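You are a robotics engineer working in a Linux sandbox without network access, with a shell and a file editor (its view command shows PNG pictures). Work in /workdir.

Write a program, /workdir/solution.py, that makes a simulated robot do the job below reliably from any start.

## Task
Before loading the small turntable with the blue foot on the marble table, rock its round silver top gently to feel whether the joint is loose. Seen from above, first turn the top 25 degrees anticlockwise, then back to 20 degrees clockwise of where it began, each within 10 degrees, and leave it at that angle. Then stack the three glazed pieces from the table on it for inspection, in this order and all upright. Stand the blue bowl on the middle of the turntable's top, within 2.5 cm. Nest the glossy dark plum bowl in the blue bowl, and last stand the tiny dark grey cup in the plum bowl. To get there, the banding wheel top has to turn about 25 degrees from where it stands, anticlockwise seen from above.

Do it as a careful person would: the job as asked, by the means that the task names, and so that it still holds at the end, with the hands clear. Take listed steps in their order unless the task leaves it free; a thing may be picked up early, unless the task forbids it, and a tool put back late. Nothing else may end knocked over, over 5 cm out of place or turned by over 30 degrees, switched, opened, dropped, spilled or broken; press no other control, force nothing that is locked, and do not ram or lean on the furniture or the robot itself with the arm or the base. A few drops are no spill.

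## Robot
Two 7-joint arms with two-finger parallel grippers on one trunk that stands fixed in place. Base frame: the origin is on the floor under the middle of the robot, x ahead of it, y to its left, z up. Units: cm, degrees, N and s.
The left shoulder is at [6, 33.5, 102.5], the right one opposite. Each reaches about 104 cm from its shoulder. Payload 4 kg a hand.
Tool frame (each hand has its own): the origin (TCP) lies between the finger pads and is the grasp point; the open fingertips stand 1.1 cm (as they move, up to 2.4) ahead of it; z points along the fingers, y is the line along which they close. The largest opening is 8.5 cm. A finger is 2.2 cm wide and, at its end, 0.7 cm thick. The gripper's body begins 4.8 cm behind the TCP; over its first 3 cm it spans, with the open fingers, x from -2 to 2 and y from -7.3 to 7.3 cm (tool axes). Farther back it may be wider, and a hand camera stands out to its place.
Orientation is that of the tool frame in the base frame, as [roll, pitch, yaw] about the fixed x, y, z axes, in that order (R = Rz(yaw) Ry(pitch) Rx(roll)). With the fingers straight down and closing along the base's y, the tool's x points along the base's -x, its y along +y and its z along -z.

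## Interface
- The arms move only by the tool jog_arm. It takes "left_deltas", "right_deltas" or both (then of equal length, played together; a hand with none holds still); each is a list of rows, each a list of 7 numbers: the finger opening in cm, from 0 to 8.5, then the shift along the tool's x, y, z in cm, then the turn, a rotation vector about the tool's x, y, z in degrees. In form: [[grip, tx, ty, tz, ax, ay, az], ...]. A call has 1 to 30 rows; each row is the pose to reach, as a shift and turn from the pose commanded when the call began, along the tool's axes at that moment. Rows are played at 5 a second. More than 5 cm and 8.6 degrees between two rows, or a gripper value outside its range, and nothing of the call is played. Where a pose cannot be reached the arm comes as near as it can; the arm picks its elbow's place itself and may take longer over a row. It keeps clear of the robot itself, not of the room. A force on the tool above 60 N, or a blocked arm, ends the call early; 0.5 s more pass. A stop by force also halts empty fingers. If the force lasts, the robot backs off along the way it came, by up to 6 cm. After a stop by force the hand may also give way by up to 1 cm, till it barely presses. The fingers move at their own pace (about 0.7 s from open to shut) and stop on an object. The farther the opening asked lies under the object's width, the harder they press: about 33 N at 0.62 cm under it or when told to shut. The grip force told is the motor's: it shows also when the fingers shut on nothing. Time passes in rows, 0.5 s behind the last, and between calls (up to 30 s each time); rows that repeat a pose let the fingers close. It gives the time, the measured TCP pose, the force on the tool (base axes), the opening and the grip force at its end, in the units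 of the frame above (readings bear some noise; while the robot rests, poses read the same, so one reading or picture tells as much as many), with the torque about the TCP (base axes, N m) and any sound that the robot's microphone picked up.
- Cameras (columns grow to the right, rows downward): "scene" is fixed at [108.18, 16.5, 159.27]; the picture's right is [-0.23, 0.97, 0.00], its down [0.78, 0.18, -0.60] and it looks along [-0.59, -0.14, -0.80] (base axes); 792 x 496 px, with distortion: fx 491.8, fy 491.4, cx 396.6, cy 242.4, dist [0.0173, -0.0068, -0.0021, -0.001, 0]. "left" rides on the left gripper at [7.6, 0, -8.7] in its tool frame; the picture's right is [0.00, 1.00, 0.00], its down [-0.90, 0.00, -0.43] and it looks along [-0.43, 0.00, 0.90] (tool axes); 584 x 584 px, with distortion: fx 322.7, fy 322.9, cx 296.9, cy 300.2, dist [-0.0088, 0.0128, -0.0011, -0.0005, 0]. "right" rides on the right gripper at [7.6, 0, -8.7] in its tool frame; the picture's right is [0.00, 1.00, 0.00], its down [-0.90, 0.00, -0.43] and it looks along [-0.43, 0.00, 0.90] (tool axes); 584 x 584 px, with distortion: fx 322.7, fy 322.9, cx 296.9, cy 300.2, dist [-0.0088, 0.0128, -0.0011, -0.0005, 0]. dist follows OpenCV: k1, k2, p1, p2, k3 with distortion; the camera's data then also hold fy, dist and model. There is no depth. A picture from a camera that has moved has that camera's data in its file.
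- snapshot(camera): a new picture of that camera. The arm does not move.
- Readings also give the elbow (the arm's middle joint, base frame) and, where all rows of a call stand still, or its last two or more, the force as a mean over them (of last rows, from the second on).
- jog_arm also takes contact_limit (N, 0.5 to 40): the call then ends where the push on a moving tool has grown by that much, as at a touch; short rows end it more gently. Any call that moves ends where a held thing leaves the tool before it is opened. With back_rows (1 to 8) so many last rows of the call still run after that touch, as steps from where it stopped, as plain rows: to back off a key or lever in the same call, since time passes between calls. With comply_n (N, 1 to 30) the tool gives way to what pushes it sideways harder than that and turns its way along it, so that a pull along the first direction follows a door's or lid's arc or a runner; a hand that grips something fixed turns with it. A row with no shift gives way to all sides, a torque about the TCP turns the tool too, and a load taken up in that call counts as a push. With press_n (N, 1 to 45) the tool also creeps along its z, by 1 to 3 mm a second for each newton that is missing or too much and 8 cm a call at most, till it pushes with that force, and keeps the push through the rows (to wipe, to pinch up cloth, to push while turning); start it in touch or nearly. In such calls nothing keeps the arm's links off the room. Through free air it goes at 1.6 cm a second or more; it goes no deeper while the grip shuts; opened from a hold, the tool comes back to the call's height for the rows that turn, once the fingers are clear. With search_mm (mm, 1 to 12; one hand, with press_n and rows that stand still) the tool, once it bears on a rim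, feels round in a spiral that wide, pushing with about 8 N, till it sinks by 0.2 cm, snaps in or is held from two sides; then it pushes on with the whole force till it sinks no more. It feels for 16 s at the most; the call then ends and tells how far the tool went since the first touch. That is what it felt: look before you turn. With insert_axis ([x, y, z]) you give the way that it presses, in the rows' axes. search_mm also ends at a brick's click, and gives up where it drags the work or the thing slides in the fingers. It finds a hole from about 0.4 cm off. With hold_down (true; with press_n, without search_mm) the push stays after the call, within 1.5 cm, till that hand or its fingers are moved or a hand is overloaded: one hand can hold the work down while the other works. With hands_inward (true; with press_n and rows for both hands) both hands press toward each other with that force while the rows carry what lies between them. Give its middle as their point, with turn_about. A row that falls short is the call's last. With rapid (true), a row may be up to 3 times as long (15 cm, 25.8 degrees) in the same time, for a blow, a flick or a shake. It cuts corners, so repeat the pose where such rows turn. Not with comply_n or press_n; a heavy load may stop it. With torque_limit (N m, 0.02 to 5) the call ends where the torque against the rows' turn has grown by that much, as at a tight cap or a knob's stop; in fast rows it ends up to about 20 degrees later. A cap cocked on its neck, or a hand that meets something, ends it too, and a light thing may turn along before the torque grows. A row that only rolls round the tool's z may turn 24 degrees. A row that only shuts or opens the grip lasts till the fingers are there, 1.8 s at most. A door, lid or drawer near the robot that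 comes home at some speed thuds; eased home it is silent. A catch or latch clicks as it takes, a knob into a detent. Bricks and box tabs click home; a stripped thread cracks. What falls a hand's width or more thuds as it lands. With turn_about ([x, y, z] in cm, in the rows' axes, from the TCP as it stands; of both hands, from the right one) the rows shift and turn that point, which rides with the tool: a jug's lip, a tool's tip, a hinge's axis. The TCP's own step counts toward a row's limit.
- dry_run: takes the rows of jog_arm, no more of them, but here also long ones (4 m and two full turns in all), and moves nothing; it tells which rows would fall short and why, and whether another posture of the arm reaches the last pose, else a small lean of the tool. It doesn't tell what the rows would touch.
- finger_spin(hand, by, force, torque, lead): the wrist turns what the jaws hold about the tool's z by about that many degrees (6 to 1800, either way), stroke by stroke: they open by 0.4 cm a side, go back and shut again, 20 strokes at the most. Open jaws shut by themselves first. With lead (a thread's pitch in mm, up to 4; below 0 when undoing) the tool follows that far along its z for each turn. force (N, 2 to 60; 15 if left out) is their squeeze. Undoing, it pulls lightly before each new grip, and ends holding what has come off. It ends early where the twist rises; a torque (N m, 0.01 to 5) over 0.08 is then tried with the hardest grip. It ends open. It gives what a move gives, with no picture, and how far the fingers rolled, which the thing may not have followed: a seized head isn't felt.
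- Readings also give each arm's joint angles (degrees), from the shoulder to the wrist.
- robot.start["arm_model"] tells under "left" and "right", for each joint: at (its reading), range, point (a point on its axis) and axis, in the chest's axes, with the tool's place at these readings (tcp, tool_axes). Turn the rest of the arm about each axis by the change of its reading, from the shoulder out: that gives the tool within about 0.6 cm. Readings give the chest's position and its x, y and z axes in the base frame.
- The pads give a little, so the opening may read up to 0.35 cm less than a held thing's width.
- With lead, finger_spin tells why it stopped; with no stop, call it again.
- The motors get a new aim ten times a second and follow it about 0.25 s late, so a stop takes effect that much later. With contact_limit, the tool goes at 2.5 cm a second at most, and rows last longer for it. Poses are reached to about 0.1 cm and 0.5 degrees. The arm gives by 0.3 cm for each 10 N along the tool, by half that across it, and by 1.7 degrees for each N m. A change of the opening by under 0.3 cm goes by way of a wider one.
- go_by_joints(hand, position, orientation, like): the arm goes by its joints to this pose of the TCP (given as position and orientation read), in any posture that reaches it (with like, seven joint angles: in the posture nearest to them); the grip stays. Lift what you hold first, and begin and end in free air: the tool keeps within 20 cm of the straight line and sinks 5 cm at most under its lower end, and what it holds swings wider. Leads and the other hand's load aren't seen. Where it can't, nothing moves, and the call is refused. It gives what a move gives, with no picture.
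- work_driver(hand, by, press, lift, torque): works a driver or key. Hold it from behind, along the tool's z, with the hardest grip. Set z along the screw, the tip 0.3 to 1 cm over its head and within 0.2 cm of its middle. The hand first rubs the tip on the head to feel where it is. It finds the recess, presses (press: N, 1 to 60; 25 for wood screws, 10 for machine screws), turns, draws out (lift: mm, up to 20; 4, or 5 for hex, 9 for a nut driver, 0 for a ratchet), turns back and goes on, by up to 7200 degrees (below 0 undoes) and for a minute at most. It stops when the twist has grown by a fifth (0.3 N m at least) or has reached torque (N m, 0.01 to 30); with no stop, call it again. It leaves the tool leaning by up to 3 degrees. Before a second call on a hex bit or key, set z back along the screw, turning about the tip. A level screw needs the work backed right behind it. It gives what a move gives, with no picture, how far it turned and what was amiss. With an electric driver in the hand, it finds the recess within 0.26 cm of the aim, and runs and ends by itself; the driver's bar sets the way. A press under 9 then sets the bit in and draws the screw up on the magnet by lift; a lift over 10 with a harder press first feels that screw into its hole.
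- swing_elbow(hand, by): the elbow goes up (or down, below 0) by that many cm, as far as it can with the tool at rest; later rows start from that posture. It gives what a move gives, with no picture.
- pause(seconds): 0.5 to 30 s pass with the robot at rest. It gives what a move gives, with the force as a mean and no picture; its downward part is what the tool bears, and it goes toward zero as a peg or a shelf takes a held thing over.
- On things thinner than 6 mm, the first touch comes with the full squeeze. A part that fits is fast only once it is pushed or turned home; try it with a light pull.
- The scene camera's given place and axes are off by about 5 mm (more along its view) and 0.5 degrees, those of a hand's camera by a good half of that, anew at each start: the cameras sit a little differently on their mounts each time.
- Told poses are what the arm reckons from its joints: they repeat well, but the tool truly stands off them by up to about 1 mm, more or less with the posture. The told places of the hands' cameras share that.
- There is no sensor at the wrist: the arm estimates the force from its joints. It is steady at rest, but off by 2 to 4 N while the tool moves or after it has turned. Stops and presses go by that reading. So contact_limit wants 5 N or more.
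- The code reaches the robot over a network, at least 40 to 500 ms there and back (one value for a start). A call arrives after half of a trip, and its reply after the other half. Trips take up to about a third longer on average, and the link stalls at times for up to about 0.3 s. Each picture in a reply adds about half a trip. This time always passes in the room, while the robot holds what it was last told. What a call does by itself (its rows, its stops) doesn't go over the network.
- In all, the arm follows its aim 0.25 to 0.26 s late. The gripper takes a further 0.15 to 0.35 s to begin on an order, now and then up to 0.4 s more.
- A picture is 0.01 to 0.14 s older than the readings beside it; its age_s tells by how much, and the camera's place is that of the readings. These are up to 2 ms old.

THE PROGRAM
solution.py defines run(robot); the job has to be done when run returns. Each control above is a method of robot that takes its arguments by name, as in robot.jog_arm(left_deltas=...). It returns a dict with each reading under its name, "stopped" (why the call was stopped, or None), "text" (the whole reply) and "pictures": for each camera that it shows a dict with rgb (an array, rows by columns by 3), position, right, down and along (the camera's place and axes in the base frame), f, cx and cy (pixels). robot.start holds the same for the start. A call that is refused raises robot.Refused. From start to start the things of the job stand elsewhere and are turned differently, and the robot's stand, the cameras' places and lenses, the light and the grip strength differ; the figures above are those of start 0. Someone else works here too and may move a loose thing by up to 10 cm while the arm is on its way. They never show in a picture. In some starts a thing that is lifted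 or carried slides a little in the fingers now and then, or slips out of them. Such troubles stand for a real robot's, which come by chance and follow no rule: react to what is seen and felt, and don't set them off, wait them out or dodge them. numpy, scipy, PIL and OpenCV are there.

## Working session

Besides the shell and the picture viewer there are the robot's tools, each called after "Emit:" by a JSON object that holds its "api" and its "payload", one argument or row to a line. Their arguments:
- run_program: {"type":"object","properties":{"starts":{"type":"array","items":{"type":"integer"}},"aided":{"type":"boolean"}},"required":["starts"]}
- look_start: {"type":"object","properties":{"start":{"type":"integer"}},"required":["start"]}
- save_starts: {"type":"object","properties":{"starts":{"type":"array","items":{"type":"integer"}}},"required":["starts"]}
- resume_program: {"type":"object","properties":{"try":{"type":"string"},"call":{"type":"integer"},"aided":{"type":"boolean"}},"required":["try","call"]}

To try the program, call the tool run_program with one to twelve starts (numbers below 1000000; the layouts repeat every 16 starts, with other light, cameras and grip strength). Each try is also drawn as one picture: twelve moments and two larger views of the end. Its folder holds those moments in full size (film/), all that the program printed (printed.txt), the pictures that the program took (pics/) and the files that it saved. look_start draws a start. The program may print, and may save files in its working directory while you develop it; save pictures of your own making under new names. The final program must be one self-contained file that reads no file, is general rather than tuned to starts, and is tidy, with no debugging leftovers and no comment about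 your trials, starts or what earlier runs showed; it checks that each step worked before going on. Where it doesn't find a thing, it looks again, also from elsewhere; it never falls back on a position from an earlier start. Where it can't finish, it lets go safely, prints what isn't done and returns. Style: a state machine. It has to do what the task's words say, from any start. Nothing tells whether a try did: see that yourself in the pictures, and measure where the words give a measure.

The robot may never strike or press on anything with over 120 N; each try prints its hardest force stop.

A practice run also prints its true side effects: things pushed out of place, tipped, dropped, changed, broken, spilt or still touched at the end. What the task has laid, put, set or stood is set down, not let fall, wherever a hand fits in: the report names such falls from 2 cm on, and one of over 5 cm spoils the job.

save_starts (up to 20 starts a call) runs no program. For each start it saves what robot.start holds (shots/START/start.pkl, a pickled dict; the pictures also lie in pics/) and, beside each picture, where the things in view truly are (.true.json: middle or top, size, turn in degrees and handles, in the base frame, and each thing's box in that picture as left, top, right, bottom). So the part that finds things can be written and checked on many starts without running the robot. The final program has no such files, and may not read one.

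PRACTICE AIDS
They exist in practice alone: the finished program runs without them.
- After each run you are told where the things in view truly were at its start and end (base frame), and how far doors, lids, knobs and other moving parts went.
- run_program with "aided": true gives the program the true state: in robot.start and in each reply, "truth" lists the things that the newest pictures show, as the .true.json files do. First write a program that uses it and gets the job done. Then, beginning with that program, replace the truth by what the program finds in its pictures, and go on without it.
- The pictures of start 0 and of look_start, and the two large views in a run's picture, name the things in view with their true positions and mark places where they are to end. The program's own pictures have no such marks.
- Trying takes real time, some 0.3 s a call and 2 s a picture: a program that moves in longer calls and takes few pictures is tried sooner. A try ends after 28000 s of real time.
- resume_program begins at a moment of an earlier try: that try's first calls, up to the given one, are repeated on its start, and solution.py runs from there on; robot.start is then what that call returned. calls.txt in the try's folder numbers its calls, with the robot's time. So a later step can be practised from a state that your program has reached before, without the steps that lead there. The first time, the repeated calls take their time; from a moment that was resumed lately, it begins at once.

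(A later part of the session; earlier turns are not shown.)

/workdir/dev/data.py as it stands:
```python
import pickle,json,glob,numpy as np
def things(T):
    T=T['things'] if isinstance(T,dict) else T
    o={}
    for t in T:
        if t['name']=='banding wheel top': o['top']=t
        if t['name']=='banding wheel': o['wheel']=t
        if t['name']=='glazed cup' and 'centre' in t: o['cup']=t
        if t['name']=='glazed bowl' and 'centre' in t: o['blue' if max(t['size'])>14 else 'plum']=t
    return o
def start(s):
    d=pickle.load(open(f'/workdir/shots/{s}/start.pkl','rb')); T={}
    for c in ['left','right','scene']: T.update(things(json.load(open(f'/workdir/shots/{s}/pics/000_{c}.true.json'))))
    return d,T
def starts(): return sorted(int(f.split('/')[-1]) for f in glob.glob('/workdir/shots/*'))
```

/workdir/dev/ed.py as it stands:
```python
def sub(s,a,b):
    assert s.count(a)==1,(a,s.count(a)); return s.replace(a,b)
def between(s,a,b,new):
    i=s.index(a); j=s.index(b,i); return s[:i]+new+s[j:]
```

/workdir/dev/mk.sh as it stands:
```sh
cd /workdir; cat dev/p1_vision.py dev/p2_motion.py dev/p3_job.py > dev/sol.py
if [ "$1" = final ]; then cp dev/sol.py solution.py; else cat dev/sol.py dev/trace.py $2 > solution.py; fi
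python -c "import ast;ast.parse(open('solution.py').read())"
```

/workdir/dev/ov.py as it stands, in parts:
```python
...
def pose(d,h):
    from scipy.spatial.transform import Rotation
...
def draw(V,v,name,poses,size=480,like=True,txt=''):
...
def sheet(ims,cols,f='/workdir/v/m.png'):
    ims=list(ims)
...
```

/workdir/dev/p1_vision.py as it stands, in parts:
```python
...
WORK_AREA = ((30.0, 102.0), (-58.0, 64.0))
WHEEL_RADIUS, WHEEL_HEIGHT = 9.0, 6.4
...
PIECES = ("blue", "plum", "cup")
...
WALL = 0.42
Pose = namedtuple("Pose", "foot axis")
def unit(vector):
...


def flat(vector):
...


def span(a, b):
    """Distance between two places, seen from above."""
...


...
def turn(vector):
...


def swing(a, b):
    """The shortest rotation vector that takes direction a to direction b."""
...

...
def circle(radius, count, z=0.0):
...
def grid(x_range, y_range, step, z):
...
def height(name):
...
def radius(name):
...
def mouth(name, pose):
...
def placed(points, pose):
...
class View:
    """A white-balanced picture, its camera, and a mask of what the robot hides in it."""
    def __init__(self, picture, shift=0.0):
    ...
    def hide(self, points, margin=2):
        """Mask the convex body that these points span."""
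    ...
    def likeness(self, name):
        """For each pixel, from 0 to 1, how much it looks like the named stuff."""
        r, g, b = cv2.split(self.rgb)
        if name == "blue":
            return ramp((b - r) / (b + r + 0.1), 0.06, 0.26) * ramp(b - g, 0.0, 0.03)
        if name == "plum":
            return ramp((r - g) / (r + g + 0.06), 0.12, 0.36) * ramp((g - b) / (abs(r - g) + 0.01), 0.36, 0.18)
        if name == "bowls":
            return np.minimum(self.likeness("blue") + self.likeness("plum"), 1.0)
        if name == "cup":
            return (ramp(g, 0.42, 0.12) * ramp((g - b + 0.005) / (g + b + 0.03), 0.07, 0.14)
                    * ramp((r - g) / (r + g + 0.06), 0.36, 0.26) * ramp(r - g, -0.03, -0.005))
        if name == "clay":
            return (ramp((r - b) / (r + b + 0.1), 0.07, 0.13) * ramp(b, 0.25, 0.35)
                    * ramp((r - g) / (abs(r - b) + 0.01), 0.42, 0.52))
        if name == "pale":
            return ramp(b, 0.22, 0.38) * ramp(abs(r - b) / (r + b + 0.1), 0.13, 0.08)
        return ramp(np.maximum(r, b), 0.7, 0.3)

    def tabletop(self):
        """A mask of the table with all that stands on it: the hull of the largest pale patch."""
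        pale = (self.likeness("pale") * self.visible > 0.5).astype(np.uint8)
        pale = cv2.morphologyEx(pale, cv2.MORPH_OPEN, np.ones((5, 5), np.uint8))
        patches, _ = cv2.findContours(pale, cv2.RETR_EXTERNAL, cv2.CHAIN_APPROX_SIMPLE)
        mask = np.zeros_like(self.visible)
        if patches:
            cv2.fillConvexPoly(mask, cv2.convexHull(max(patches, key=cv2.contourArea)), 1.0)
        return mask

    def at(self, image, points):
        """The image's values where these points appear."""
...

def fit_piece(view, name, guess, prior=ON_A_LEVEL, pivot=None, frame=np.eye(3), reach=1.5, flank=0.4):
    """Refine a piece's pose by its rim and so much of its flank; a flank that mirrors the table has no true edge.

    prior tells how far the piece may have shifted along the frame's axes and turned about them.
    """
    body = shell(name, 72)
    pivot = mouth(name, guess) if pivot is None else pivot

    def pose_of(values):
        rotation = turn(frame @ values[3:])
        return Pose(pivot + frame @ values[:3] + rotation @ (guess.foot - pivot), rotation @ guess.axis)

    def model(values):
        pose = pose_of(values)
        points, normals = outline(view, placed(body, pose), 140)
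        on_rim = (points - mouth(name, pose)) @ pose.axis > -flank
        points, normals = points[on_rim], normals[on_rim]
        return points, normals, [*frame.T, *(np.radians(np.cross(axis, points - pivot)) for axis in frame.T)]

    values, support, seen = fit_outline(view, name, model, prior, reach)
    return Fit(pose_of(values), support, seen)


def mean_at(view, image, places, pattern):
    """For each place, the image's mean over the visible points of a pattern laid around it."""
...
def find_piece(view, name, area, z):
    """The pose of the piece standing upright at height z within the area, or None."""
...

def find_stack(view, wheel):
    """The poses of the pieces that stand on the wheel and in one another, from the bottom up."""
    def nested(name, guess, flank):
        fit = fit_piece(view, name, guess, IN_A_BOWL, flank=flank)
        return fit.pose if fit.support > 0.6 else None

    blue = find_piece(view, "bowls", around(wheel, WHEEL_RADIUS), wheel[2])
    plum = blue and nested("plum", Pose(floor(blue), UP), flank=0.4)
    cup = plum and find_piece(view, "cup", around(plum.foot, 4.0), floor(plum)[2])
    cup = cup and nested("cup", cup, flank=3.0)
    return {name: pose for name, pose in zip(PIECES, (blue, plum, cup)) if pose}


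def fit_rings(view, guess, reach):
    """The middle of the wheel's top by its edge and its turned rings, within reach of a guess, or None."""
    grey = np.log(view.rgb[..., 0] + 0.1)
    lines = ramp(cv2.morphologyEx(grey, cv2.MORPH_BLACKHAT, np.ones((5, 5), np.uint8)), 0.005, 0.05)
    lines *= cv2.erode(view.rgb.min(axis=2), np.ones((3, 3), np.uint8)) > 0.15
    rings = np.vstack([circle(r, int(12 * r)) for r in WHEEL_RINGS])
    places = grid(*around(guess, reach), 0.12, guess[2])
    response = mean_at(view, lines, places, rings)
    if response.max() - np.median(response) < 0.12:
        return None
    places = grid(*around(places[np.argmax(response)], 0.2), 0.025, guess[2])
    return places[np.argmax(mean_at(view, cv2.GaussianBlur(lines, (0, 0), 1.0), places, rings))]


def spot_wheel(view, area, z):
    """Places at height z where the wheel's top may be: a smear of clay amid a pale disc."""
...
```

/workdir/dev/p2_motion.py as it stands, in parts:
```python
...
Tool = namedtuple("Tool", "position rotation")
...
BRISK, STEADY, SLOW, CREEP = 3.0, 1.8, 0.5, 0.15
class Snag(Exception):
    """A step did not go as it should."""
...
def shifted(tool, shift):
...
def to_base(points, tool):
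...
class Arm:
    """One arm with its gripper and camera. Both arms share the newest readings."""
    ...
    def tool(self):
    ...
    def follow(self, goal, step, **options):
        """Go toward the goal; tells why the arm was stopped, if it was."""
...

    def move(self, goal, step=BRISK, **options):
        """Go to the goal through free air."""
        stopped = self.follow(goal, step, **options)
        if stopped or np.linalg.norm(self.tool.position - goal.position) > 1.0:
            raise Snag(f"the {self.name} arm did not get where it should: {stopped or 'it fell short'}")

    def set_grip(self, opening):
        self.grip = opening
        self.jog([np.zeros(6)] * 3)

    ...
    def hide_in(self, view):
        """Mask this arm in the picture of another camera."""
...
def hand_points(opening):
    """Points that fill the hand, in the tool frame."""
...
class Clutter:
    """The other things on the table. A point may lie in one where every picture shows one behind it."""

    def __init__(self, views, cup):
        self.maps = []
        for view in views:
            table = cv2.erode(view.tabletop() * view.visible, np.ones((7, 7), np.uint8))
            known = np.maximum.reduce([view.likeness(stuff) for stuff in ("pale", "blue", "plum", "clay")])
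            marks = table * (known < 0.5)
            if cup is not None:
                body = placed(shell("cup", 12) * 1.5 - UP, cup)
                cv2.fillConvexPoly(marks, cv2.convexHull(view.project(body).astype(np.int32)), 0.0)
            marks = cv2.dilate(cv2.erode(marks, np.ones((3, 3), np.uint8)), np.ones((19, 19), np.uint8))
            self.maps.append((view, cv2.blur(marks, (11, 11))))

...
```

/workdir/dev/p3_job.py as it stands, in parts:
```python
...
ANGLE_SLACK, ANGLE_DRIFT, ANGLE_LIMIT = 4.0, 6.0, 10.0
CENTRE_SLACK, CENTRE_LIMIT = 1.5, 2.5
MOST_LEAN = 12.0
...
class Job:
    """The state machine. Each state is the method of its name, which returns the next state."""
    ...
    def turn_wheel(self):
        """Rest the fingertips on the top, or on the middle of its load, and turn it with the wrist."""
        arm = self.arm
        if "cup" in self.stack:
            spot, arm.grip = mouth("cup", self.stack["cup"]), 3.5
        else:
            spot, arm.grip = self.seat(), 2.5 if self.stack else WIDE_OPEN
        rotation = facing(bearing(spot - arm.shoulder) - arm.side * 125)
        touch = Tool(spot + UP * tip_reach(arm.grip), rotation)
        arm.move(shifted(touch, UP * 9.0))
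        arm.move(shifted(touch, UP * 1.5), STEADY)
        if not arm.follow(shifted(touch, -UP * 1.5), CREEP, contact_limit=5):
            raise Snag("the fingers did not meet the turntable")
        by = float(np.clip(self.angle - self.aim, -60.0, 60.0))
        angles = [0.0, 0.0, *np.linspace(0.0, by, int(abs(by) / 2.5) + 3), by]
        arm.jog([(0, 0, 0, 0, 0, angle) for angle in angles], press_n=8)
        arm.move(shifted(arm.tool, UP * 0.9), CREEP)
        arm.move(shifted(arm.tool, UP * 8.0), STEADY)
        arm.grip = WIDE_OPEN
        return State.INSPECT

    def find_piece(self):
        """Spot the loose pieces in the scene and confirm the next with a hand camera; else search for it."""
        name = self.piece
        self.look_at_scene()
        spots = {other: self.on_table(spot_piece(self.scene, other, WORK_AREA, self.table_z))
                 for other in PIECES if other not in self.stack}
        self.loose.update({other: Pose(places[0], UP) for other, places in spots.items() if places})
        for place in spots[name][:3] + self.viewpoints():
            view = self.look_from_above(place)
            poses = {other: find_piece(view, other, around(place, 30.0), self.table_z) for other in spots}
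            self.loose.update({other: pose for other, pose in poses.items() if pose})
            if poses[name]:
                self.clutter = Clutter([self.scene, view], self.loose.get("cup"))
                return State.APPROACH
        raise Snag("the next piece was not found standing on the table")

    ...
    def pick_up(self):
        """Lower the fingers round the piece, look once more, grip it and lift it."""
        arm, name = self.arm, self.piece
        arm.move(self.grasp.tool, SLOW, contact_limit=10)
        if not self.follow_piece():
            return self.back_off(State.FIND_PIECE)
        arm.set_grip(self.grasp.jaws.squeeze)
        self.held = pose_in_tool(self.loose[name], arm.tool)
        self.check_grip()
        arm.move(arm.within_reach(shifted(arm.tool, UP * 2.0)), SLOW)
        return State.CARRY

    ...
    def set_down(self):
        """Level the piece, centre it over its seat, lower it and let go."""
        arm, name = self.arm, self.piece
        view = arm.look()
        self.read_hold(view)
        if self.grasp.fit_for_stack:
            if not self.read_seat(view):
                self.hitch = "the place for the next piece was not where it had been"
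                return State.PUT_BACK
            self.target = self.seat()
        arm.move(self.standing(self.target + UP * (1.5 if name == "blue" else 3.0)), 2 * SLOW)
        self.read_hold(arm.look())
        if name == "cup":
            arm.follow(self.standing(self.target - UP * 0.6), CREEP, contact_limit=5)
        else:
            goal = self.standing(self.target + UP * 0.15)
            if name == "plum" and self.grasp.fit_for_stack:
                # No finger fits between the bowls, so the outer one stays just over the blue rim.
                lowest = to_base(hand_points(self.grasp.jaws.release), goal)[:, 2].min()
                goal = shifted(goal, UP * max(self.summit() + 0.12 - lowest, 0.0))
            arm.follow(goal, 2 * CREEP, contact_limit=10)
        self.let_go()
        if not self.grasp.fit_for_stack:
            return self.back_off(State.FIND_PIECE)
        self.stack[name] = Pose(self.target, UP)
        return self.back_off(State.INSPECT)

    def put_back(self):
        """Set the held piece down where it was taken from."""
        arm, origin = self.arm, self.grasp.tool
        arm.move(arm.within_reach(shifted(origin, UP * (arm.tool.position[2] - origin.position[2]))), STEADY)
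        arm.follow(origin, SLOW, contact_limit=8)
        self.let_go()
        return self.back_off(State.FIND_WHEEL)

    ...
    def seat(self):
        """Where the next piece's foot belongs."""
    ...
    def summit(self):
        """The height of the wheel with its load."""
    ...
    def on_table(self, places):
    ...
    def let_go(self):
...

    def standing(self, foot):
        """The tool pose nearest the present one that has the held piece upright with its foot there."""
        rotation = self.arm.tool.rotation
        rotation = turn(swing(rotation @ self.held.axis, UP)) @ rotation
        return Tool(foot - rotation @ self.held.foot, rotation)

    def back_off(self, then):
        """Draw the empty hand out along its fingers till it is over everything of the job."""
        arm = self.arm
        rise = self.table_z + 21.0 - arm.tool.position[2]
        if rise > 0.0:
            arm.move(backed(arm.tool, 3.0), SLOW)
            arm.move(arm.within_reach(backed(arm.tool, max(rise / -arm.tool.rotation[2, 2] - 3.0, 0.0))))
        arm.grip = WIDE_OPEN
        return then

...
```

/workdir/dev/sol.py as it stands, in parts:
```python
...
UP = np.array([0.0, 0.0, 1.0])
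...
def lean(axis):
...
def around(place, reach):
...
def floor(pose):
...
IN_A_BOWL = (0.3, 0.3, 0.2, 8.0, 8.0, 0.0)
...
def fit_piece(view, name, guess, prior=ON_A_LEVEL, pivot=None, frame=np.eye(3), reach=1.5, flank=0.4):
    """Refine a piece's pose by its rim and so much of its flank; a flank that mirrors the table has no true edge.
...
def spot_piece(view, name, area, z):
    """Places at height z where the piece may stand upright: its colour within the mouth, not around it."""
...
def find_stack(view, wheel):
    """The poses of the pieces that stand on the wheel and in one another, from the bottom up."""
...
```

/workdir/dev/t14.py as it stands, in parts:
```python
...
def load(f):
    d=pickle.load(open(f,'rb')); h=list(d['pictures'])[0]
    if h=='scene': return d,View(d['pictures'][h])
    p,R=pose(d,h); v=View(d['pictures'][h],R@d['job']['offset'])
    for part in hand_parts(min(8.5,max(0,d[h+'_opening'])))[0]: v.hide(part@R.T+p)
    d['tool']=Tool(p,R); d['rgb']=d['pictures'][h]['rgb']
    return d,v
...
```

```bash
cd /workdir; cat > dev/t23.py <<'E'
from t14 import *
ims=[]
for a in sys.argv[1:]:
    r,n=a.split(':'); fs=sorted(glob.glob(f'runs/{r}/snap*findpiece-{n}.pkl'))[:2]
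    (d0,v0),(d1,v1)=load(fs[0]),load(fs[1])
    for h in ('left','right'): Arm(None,d0,h).hide_in(v0)
    nxt=pickle.load(open(sorted(glob.glob(f'runs/{r}/snap*approach-{n}.pkl'))[0],'rb'))
    cup=nxt['job']['loose'].get('cup'); C=Clutter([v0,v1],cup and Pose(*cup))
    for v,m in C.maps:
        im=(np.clip(v.rgb,0,1)**.6*255)[...,::-1]*(1-.35*m[...,None]*[1,0,1])*(0.6+.4*v.visible[...,None]); im=im.astype(np.uint8)
        ims.append(cv2.resize(im,(int(im.shape[1]*340/im.shape[0]),340)))
rows=[np.hstack(ims[i:i+2]) for i in range(0,len(ims),2)]
sheet(rows,2)
E
python dev/t23.py 011_start7:plum 011_start7:cup 011_start8:blue 011_start10:blue 011_start10:cup 011_start14:plum
```

```text
(no output)
```

View /workdir/v/m.png

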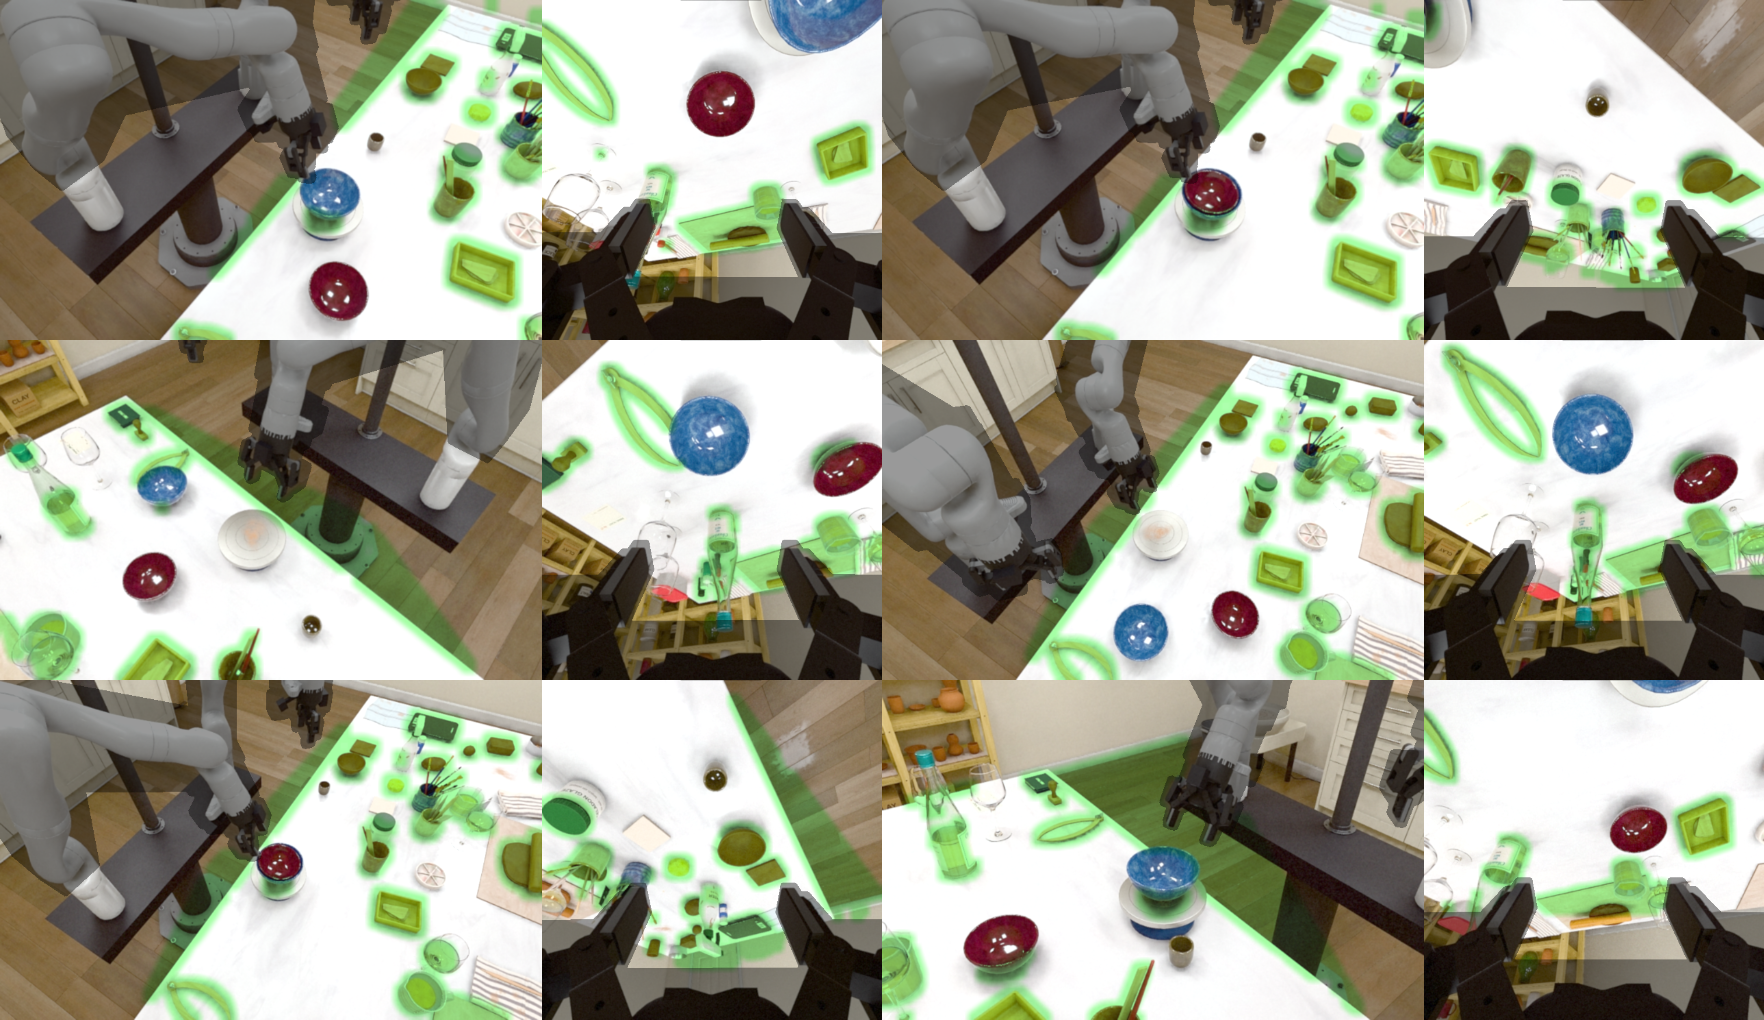

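```bash
cd /workdir; grep -E "^  (2[0-9]|30|4[0-9]|5[0-9]|6[0-3]) jog" runs/011_start14/log.txt | cut -c1-170; python - <<'E'
import re,glob
for f in sorted(glob.glob('/workdir/runs/011*/log.txt')):
    st=''
    for l in open(f):
        if re.match('[A-Z_]+ ',l): st=l.strip()
        m=re.search(r'F=(\[.*?\])',l)
        if m and 'TURN' not in st and max(map(abs,eval(m[1])))>7: print(f[14:26],st,l[:120].rstrip())
E
python dev/t19.py 011_start4/snap{101,103} 011_start9/snap094 011_start12/snap095 2>&1 | tail -1; ls runs/011_start{4,9,12,14}/*inspect-None*
```

```text
  20 jog_ l t=46.8 P=[59.92,1.03,83.73] o=8.53 F=[0.2,-0.5,-1.5] J6,7=[71.1,151.8] top=69.5 
  21 jog_ l t=48.8 P=[59.89,0.99,91.77] o=8.53 F=[0.1,1.0,-1.7] J6,7=[81.0,154.3] 
  22 jog_ l t=51.0 P=[53.89,0.6,97.98] o=8.53 F=[1.3,0.6,-0.6] J6,7=[60.6,111.8] 
  25 jog_ l t=55.8 P=[40.07,35.99,110.06] o=8.53 F=[-0.1,0.1,-0.4] J6,7=[83.7,138.3] 
  26 jog_ r t=58.4 P=[55.57,-21.41,109.94] o=8.53 F=[-0.4,-0.7,-3.0] J6,7=[79.5,110.3] 
  28 jog_ r t=62.7 P=[50.28,-18.26,97.65] o=4.0 F=[-0.6,1.1,-6.7] J6,7=[68.4,16.0] 
  29 jog_ r t=65.1 P=[52.53,-20.97,86.97] o=4.0 F=[-1.3,0.7,-8.3] J6,7=[54.3,8.4] 
  40 jog_ r t=82.1 P=[52.21,-20.23,97.08] o=4.0 F=[-0.7,0.7,1.4] J6,7=[66.4,21.0] 
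  41 jog_ r t=87.1 P=[53.9,-1.79,97.86] o=8.48 F=[1.1,-1.7,8.8] J6,7=[66.3,109.4] 
  42 jog_ r t=88.3 P=[54.06,-0.3,97.94] o=8.48 F=[1.4,-1.0,7.5] J6,7=[66.7,116.2] 
  45 jog_ r t=91.5 P=[47.45,-19.03,110.06] o=8.48 F=[0.9,-0.4,5.7] J6,7=[76.3,109.3] 
  47 jog_ r t=96.2 P=[41.98,-16.07,97.77] o=4.0 F=[0.7,1.6,0.2] J6,7=[59.2,-2.1] 
  48 jog_ r t=98.6 P=[44.39,-17.68,87.11] o=4.0 F=[0.0,1.3,2.0] J6,7=[45.1,-14.7] 
  50 jog_ r t=102.2 P=[45.62,-18.21,82.37] o=4.0 F=[0.5,0.0,-1.5] J6,7=[38.8,-21.1] 
  52 jog_ r t=104.1 P=[45.63,-18.21,82.36] o=0.47 F=[1.2,-0.2,-1.4] J6,7=[38.9,-21.0] blue=([51.1,-22.5,79.2],132.0,1) 
  53 jog_ r t=105.9 P=[45.69,-18.25,84.4] o=0.47 F=[-0.7,-0.9,-4.1] J6,7=[41.3,-16.8] blue=([51.0,-22.6,81.1],131.0,1) 
  55 jog_ r t=107.9 P=[45.62,-18.24,91.45] o=0.47 F=[-0.1,1.0,-3.9] J6,7=[51.2,-5.8] blue=([50.9,-22.6,88.1],131.0,1) 
  56 jog_ r t=112.9 P=[54.75,-3.61,91.37] o=0.47 F=[1.3,-1.3,-0.5] J6,7=[54.6,70.8] blue=([60.1,0.9,88.2],-149.0,1) 
  58 jog_ r t=114.2 P=[54.68,-3.54,90.29] o=0.47 F=[0.3,-0.6,-0.4] J6,7=[52.8,69.8] blue=([60.0,1.0,87.1],-149.0,1) 
  60 jog_ r t=116.4 P=[54.82,-3.47,88.93] o=0.47 F=[0.5,-1.1,-2.1] J6,7=[50.7,68.5] blue=([60.2,1.1,85.8],-149.0,1) 
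  61 jog_ r t=118.2 P=[54.82,-3.47,88.92] o=4.0 F=[0.3,-0.4,0.0] J6,7=[50.7,68.5] top=69.8 blue=([59.6,0.4,85.6],-149.0,0) 
  62 jog_ r t=120.5 P=[54.21,-4.08,91.84] o=4.0 F=[0.7,-1.1,-0.1] J6,7=[53.5,70.5] 
  63 jog_ r t=121.8 P=[53.06,-5.25,97.05] o=4.0 F=[1.6,0.8,0.2] J6,7=[58.8,74.2] 
011_start14/ APPROACH blue   29 jog_ r t=65.1 P=[52.53,-20.97,86.97] o=4.0 F=[-1.3,0.7,-8.3] J6,7=[54.3,8.4]
011_start14/ INSPECT blue   41 jog_ r t=87.1 P=[53.9,-1.79,97.86] o=8.48 F=[1.1,-1.7,8.8] J6,7=[66.3,109.4]
011_start14/ INSPECT blue   42 jog_ r t=88.3 P=[54.06,-0.3,97.94] o=8.48 F=[1.4,-1.0,7.5] J6,7=[66.7,116.2]
011_start7/l APPROACH blue   36 jog_ r t=79.4 P=[49.49,-22.8,97.64] o=4.03 F=[-3.1,-0.4,9.7] J6,7=[60.6,2.5]
011_start7/l APPROACH blue   37 jog_ r t=81.9 P=[51.75,-24.97,87.21] o=4.03 F=[-4.0,0.2,10.0] J6,7=[45.3,-6.5]
011_start7/l CARRY blue   45 jog_ r t=99.1 P=[50.3,-5.0,91.26] o=0.78 F=[3.6,-0.1,-9.3] J6,7=[50.8,63.8] blue=([55.6,-0.5,87.9],3.0,1)
011_start7/l CARRY blue   46 jog_ r t=100.2 P=[50.14,-3.78,91.43] o=0.78 F=[3.7,0.3,-9.1] J6,7=[51.0,67.6] blue=([55.1,1.2,88.1],8.0,1)
011_start7/l SET_DOWN blue   48 jog_ r t=101.7 P=[50.19,-4.13,90.2] o=0.78 F=[4.5,-0.1,-9.5] J6,7=[47.4,66.6] blue=([55.2,0.9,87.0],8.0,0)
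IndexError: list index out of range
runs/011_start14/snap125_left_inspect-None.pklls: cannot access 'runs/011_start4/*inspect-None*': No such file or directory
ls: cannot access 'runs/011_start9/*inspect-None*': No such file or directory
ls: cannot access 'runs/011_start12/*inspect-None*': No such file or directory
```

```bash
cd /workdir; for s in 4 9 12 14; do ls runs/011_start$s/*inspect* | tail -3 | cut -d/ -f3 | tr '\n' ' '; echo; done; python dev/t19.py 011_start4/snap{101,103} 011_start9/snap09{4,6} 011_start12/snap095 011_start14/snap123 2>&1 | tail -1
```

```text
snap101_left_inspect-blue.pkl snap103_left_inspect-cup.pkl snap105_left_inspect-cup.pkl 
snap068_right_inspect-blue.pkl snap092_left_inspect-blue.pkl snap094_left_inspect-cup.pkl 
snap067_right_inspect-blue.pkl snap092_left_inspect-blue.pkl snap094_left_inspect-cup.pkl 
snap091_right_inspect-cup.pkl snap123_left_inspect-blue.pkl snap125_left_inspect-None.pkl 
IndexError: list index out of range
```

```bash
cd /workdir; cat > dev/t24.py <<'E'
from t14 import *
import sol
np.set_printoptions(precision=2,suppress=True,linewidth=200)
ims=[]
for f in sys.argv[1:]:
    d,v=load(glob.glob('runs/'+f+'*')[0]); T=d['T']; W=np.array([*T['top']['centre'][:2],82.4])
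    st=find_stack(v,W); plum=st['plum']; sp=spot_piece(v,'cup',around(plum.foot,4),floor(plum)[2])
    g=Pose(floor(plum),plum.axis)
    f1=fit_piece(v,'cup',Pose(sp[0],UP),reach=.8) if sp else None; f2=fit_piece(v,'cup',f1.pose if f1 else g,IN_A_BOWL,flank=3)
    print(f,sp,f1 and f1[1:],f2[1:],lean(f2.pose.axis))
    ims.append(draw(sol,v,'cup',[f2.pose],size=280))
sheet(ims,3)
E
python dev/t24.py 011_start4/snap{101,103,105} 011_start9/snap092 011_start12/snap092 011_start14/snap123
```

```text
011_start4/snap101 [array([54.5 ,  5.75, 83.8 ])] (np.float64(0.631578947368421), np.float64(1.0)) (np.float64(0.5543478260869565), np.float64(1.0)) 0.34880207496774557
011_start4/snap103 [array([52.81,  3.99, 83.67]), array([55.81,  5.79, 83.67])] (np.float64(0.4230769230769231), np.float64(1.0)) (np.float64(0.24719101123595505), np.float64(1.0)) 2.5626630184885695
011_start4/snap105 [array([54.67,  5.72, 83.74]), array([54.07,  3.32, 83.74])] (np.float64(0.7457627118644068), np.float64(1.0)) (np.float64(0.6559139784946236), np.float64(1.0)) 5.819149128349998
011_start9/snap092 [array([59.98,  1.02, 83.66]), array([58.18, -0.78, 83.66])] (np.float64(0.7068965517241379), np.float64(1.0)) (np.float64(0.5851063829787234), np.float64(1.0)) 4.575206712879226
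011_start12/snap092 [array([54.25, -4.83, 83.8 ])] (np.float64(0.7543859649122807), np.float64(1.0)) (np.float64(0.6086956521739131), np.float64(1.0)) 0.6643096931542998
011_start14/snap123 [array([59.06,  0.53, 83.71])] (np.float64(0.6271186440677966), np.float64(1.0)) (np.float64(0.7052631578947368), np.float64(1.0)) 8.492579887990521
```

View /workdir/v/m.png

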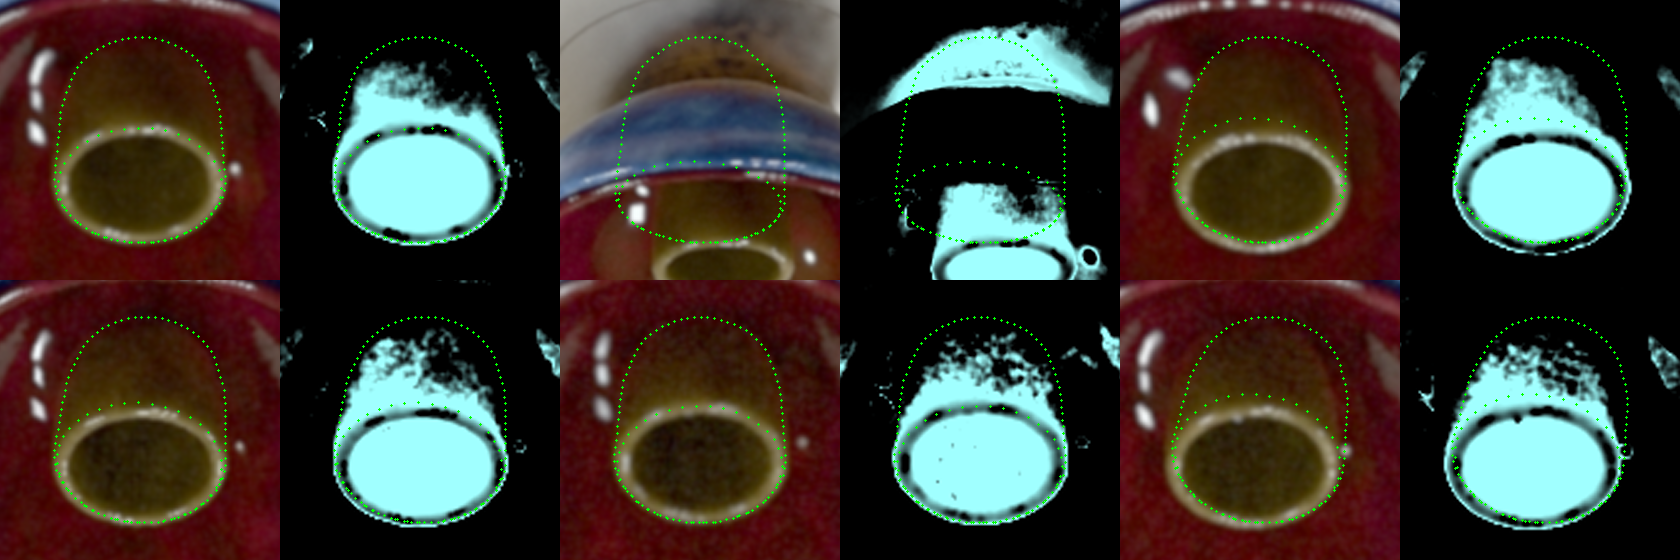

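```bash
cd /workdir/dev; python - <<'E'
from ed import *
s=open('p1_vision.py').read()
s=between(s,'def find_stack','def fit_rings','''def find_nested_cup(view, seat):
    """The pose of the cup that stands near a seat in the plum bowl, by its bright lip, or None."""
    green = np.log(view.rgb[..., 1] + 0.05)
    bright = cv2.GaussianBlur(cv2.morphologyEx(green, cv2.MORPH_TOPHAT, np.ones((11, 11), np.uint8)), (0, 0), 1.0)
    lip = circle(radius("cup") - WALL / 2, 48, height("cup"))
    pose = Pose(seat, UP)
    for reach, step, sway in ((3.0, 0.15, 0.3), (0.2, 0.04, 0.1)):
        options = []
        for axis in map(unit, grid(*around(pose.axis, sway), sway / 2, 1.0)):
            feet = grid(*around(mouth("cup", pose) - height("cup") * axis, reach), step, seat[2])
            response = mean_at(view, np.sqrt(bright), feet, placed(lip, Pose(0.0, axis)))
            options.append((response.max(), Pose(feet[np.argmax(response)], axis)))
        pose = max(options, key=lambda option: option[0])[1]
    return pose if np.mean(view.at(bright, placed(lip, pose)) > 0.2) > 0.8 else None


def find_stack(view, wheel):
    """The poses of the pieces that stand on the wheel and in one another, from the bottom up."""
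    blue = find_piece(view, "bowls", around(wheel, WHEEL_RADIUS), wheel[2])
    fit = blue and fit_piece(view, "plum", Pose(floor(blue), UP), IN_A_BOWL)
    plum = fit and fit.support > 0.6 and fit.pose
    cup = plum and find_nested_cup(view, floor(plum))
    return {name: pose for name, pose in zip(PIECES, (blue, plum, cup)) if pose}


''')
s=sub(s,''', reach=1.5, flank=0.4):
    """Refine a piece's pose by its rim and so much of its flank; a flank that mirrors the table has no true edge.
''',''', reach=1.5):
    """Refine a piece's pose by its rim; its glossy flank mirrors the table and gives no true edge.
''')
s=sub(s,'> -flank','> -0.4')
s=sub(s,'pale = (self.likeness("pale") * self.visible > 0.5).astype(np.uint8)','pale = ((self.likeness("pale") * self.visible > 0.5) & (self.rgb.min(axis=2) > 0.6)).astype(np.uint8)')
open('p1_vision.py','w').write(s)
E
cd ..; bash dev/mk.sh dev; cat > dev/t22.py <<'E'
from t14 import *
import time
np.set_printoptions(precision=2,suppress=True,linewidth=200)
for f in sorted(sum([glob.glob(f'runs/{r}*/snap*inspect*') for r in sys.argv[1:]],[])):
    d,v=load(f); T=d['T']; W=np.array([*T['top']['centre'][:2],82.4])
    want=[n for n in PIECES if n in T and T[n]['centre'][2]>83]
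    t=time.time(); st=find_stack(v,W); t=time.time()-t
    if 'cup' in want or list(st)!=want: 
        green = np.log(v.rgb[..., 1] + 0.05)
        bright = cv2.GaussianBlur(cv2.morphologyEx(green, cv2.MORPH_TOPHAT, np.ones((11, 11), np.uint8)), (0, 0), 1.0)
        print(f[5:24],'OK ' if list(st)==want else 'BAD',*[f"{n} {p.foot+p.axis*height(n)/2-T[n]['centre']} {lean(p.axis):.0f}/{T[n]['tilt']} {np.percentile(v.at(bright,placed(circle(2.12,48,4.6),p)),[10,20,50])}" for n,p in st.items() if n=='cup'],f'{t:.1f}')
E
python dev/t22.py 009 011
```

```text
009_start0/snap092_ OK  cup [-0.19 -0.11  0.07] 3/0 [1.   1.03 1.13] 0.2
009_start11/snap122 OK  cup [ 0.01 -0.06 -0.09] 8/6 [0.89 0.96 1.07] 0.2
009_start11/snap124 OK  cup [ 0.02 -0.08 -0.06] 6/6 [0.88 0.91 1.04] 0.2
009_start11/snap126 OK  cup [ 0.17  0.09 -0.3 ] 6/6 [1.02 1.14 1.26] 0.2
009_start2/snap102_ OK  cup [-0.28 -0.02  0.11] 3/0 [0.95 0.98 1.08] 0.3
011_start1/snap093_ OK  cup [-0.07 -0.07  0.04] 0/0 [1.04 1.07 1.19] 0.2
011_start10/snap095 OK  cup [-0.09 -0.04 -0.13] 6/6 [0.96 1.02 1.14] 0.3
011_start12/snap092 OK  cup [-0.24 -0.11  0.1 ] 3/0 [0.99 1.04 1.16] 0.3
011_start12/snap094 OK  cup [-0.11 -0.02 -0.09] 0/0 [0.93 0.99 1.1 ] 0.2
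011_start13/snap108 OK  cup [-0.22 -0.38  0.04] 3/0 [0.98 1.   1.14] 0.2
011_start14/snap123 OK  cup [-0.23 -0.08  0.  ] 3/0 [1.04 1.07 1.25] 0.3
011_start14/snap125 OK  cup [-0.17 -0.13 -0.13] 0/0 [0.9  0.93 1.07] 0.2
011_start3/snap094_ OK  cup [-0.28 -0.1   0.04] 3/0 [1.   1.03 1.12] 0.2
011_start4/snap101_ OK  cup [-0.14 -0.27  0.1 ] 3/0 [0.95 1.03 1.14] 0.2
011_start4/snap103_ OK  cup [ 0.06 -0.11 -0.03] 0/0 [0.9  0.95 1.1 ] 0.3
011_start4/snap105_ OK  cup [ 0.01 -0.09  0.04] 0/0 [1.09 1.13 1.25] 0.2
011_start5/snap093_ OK  cup [-0.33 -0.2   0.04] 3/0 [0.97 0.99 1.1 ] 0.2
011_start6/snap092_ OK  cup [-0.28 -0.13  0.06] 3/0 [1.05 1.12 1.22] 0.3
011_start7/snap102_ OK  cup [-0.29 -0.13 -0.01] 8/6 [0.91 1.01 1.11] 0.3
011_start8/snap111_ OK  cup [-0.03 -0.12 -0.02] 0/0 [1.   1.05 1.17] 0.2
011_start9/snap092_ OK  cup [-0.3  -0.19 -0.04] 3/0 [1.03 1.11 1.23] 0.3
011_start9/snap094_ OK  cup [-0.21 -0.15 -0.13] 0/0 [0.92 0.95 1.09] 0.2
```

```bash
cd /workdir/dev; python - <<'E'
from ed import *
s=open('p1_vision.py').read()
s=sub(s,'placed(lip, pose)) > 0.2) > 0.8','placed(lip, pose)) > 0.45) > 0.8')
open('p1_vision.py','w').write(s)

s=open('p2_motion.py').read()
s=sub(s,'''    def move(self, goal, step=BRISK, **options):
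        """Go to the goal through free air."""
        stopped = self.follow(goal, step, **options)
''','''    def move(self, goal, step=BRISK):
        """Go to the goal through free air."""
        stopped = self.follow(goal, step)
''')
s=sub(s,'''    def set_grip(''','''    def feel(self, goal, step, force, leeway):
        """Go toward the goal; tells whether the tool met something, as it may within the last leeway cm.

        The force reading can jump in free air, so an earlier stop counts only if it comes again and again.
        """
        for _ in range(3):
            stopped = self.follow(goal, step, contact_limit=force)
            if np.linalg.norm(self.tool.position - goal.position) <= leeway:
                return bool(stopped)
        raise Snag(f"the {self.name} hand met something sooner than it should")

    def set_grip(''')
s=sub(s,'''    def __init__(self, views, cup):
        self.maps = []
        for view in views:
''','''    def __init__(self, views, wheel, cup):
        self.maps = []
        for view in views:
            view.hide(wheel + circle(WHEEL_RADIUS + 1.0, 24))
''')
open('p2_motion.py','w').write(s)

s=open('p3_job.py').read()
s=sub(s,'Clutter([self.scene, view], self.loose','Clutter([self.scene, view], self.wheel, self.loose')
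s=sub(s,'arm.follow(shifted(touch, -UP * 1.5), CREEP, contact_limit=5)','arm.feel(shifted(touch, -UP * 1.2), CREEP, force=5, leeway=2.0)')
s=sub(s,'arm.move(self.grasp.tool, SLOW, contact_limit=10)','arm.feel(self.grasp.tool, SLOW, force=8, leeway=0.4)')
s=between(s,'''        if name == "cup":
            arm.follow(self.standing''','        self.let_go()\n        if not self.grasp','''        if name == "cup":
            arm.feel(self.standing(self.target - UP * 0.6), CREEP, force=5, leeway=1.3)
        elif name == "plum" and self.grasp.fit_for_stack:
            arm.feel(self.nesting(), 2 * CREEP, force=8, leeway=0.4)
        else:
            arm.feel(self.standing(self.target + UP * 0.1), 2 * CREEP, force=8, leeway=0.7)
''')
s=sub(s,'arm.follow(origin, SLOW, contact_limit=8)','arm.feel(origin, SLOW, force=6, leeway=2.5)')
s=between(s,'    def standing(','    def back_off','''    def standing(self, foot, axis=UP):
        """The tool pose nearest the present one that has the held piece upright with its foot there."""
        rotation = self.arm.tool.rotation
        rotation = turn(swing(rotation @ self.held.axis, axis)) @ rotation
        return Tool(foot - rotation @ self.held.foot, rotation)

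    def nesting(self):
        """The tool pose in which to let go of the plum bowl.

        No finger fits between the bowls, so the outer one stays just over the blue rim while the far side
        dips. The foot swings toward the hand as the bowl settles, so it starts a little beyond the middle.
        """
        inward = unit(flat(self.target - self.arm.tool.position))
        for dip in np.radians(range(5)):
            goal = self.standing(self.target + 0.2 * inward, unit(UP + dip * inward))
            drop = self.summit() + 0.12 - to_base(hand_points(self.grasp.jaws.release), goal)[:, 2].min()
            if drop <= 1.5:
                break
        return shifted(goal, UP * max(drop, 0.2))

''')
s=sub(s,'CENTRE_SLACK, CENTRE_LIMIT = 1.5, 2.5','CENTRE_SLACK, CENTRE_LIMIT = 1.3, 2.5')
open('p3_job.py','w').write(s)
E
cd ..; bash dev/mk.sh dev; python dev/t23.py 011_start7:cup 011_start8:blue 011_start10:cup 011_start14:plum 2>&1 | tail -1; sed -i 's/C=Clutter(\[v0,v1\],/C=Clutter([v0,v1],d1["job"]["wheel"],/' dev/t23.py;  python dev/t23.py 011_start7:cup 011_start8:blue 011_start10:cup 011_start14:plum
```

```text
TypeError: Clutter.__init__() missing 1 required positional argument: 'cup'
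```

View /workdir/v/m.png

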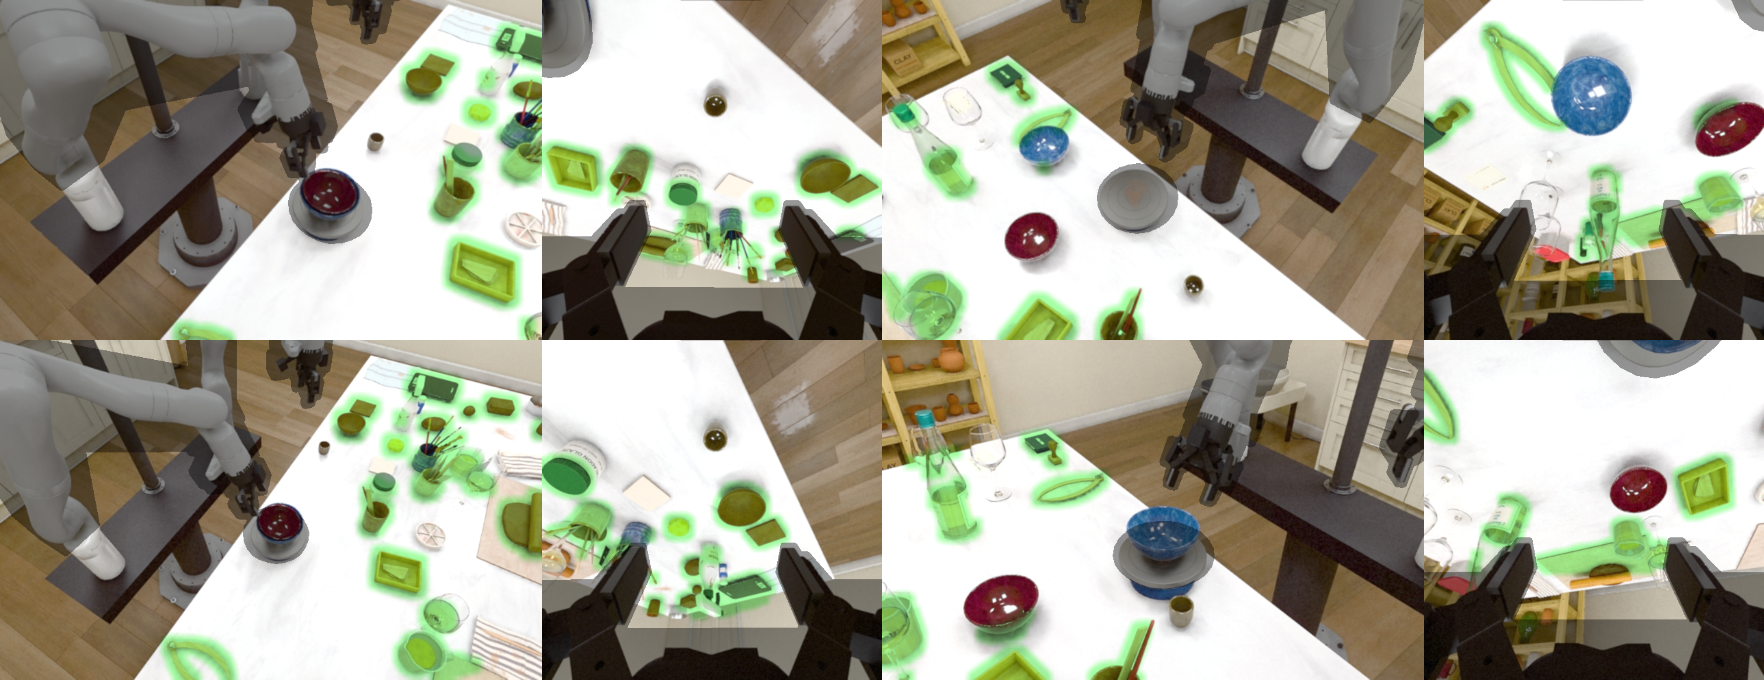

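```bash
cd /workdir; cat dev/data.py | head -30; cat > dev/t25.py <<'E'
from t14 import *
class R: Refused=Exception
bad=[]
for s in starts():
    d=start(s); r=R(); r.start=d; j=Job(r); j.scene=View(d['pictures']['scene'])
    for a in j.arms: a.hide_in(j.scene)
    T=things(s)
    for n in ('top',)+PIECES:
        if n not in T: continue
        c=j.on_table(spot_wheel(j.scene,WORK_AREA,82.4) if n=='top' else spot_piece(j.scene,n,WORK_AREA,76.))
        k=[i for i,p in enumerate(c) if span(p,T[n]['centre'])<5]
        if k[:1]!=[0]: bad.append((s,n,k,len(c)))
print(bad)
E
python dev/t25.py 2>&1 | tail -3
```

```text
import pickle,json,glob,numpy as np
def things(T):
    T=T['things'] if isinstance(T,dict) else T
    o={}
    for t in T:
        if t['name']=='banding wheel top': o['top']=t
        if t['name']=='banding wheel': o['wheel']=t
        if t['name']=='glazed cup' and 'centre' in t: o['cup']=t
        if t['name']=='glazed bowl' and 'centre' in t: o['blue' if max(t['size'])>14 else 'plum']=t
    return o
def start(s):
    d=pickle.load(open(f'/workdir/shots/{s}/start.pkl','rb')); T={}
    for c in ['left','right','scene']: T.update(things(json.load(open(f'/workdir/shots/{s}/pics/000_{c}.true.json'))))
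    return d,T
def starts(): return sorted(int(f.split('/')[-1]) for f in glob.glob('/workdir/shots/*'))
  File "/workdir/dev/sol.py", line 792, in __init__
    readings = dict(robot.start)
ValueError: dictionary update sequence element #0 has length 23; 2 is required
```

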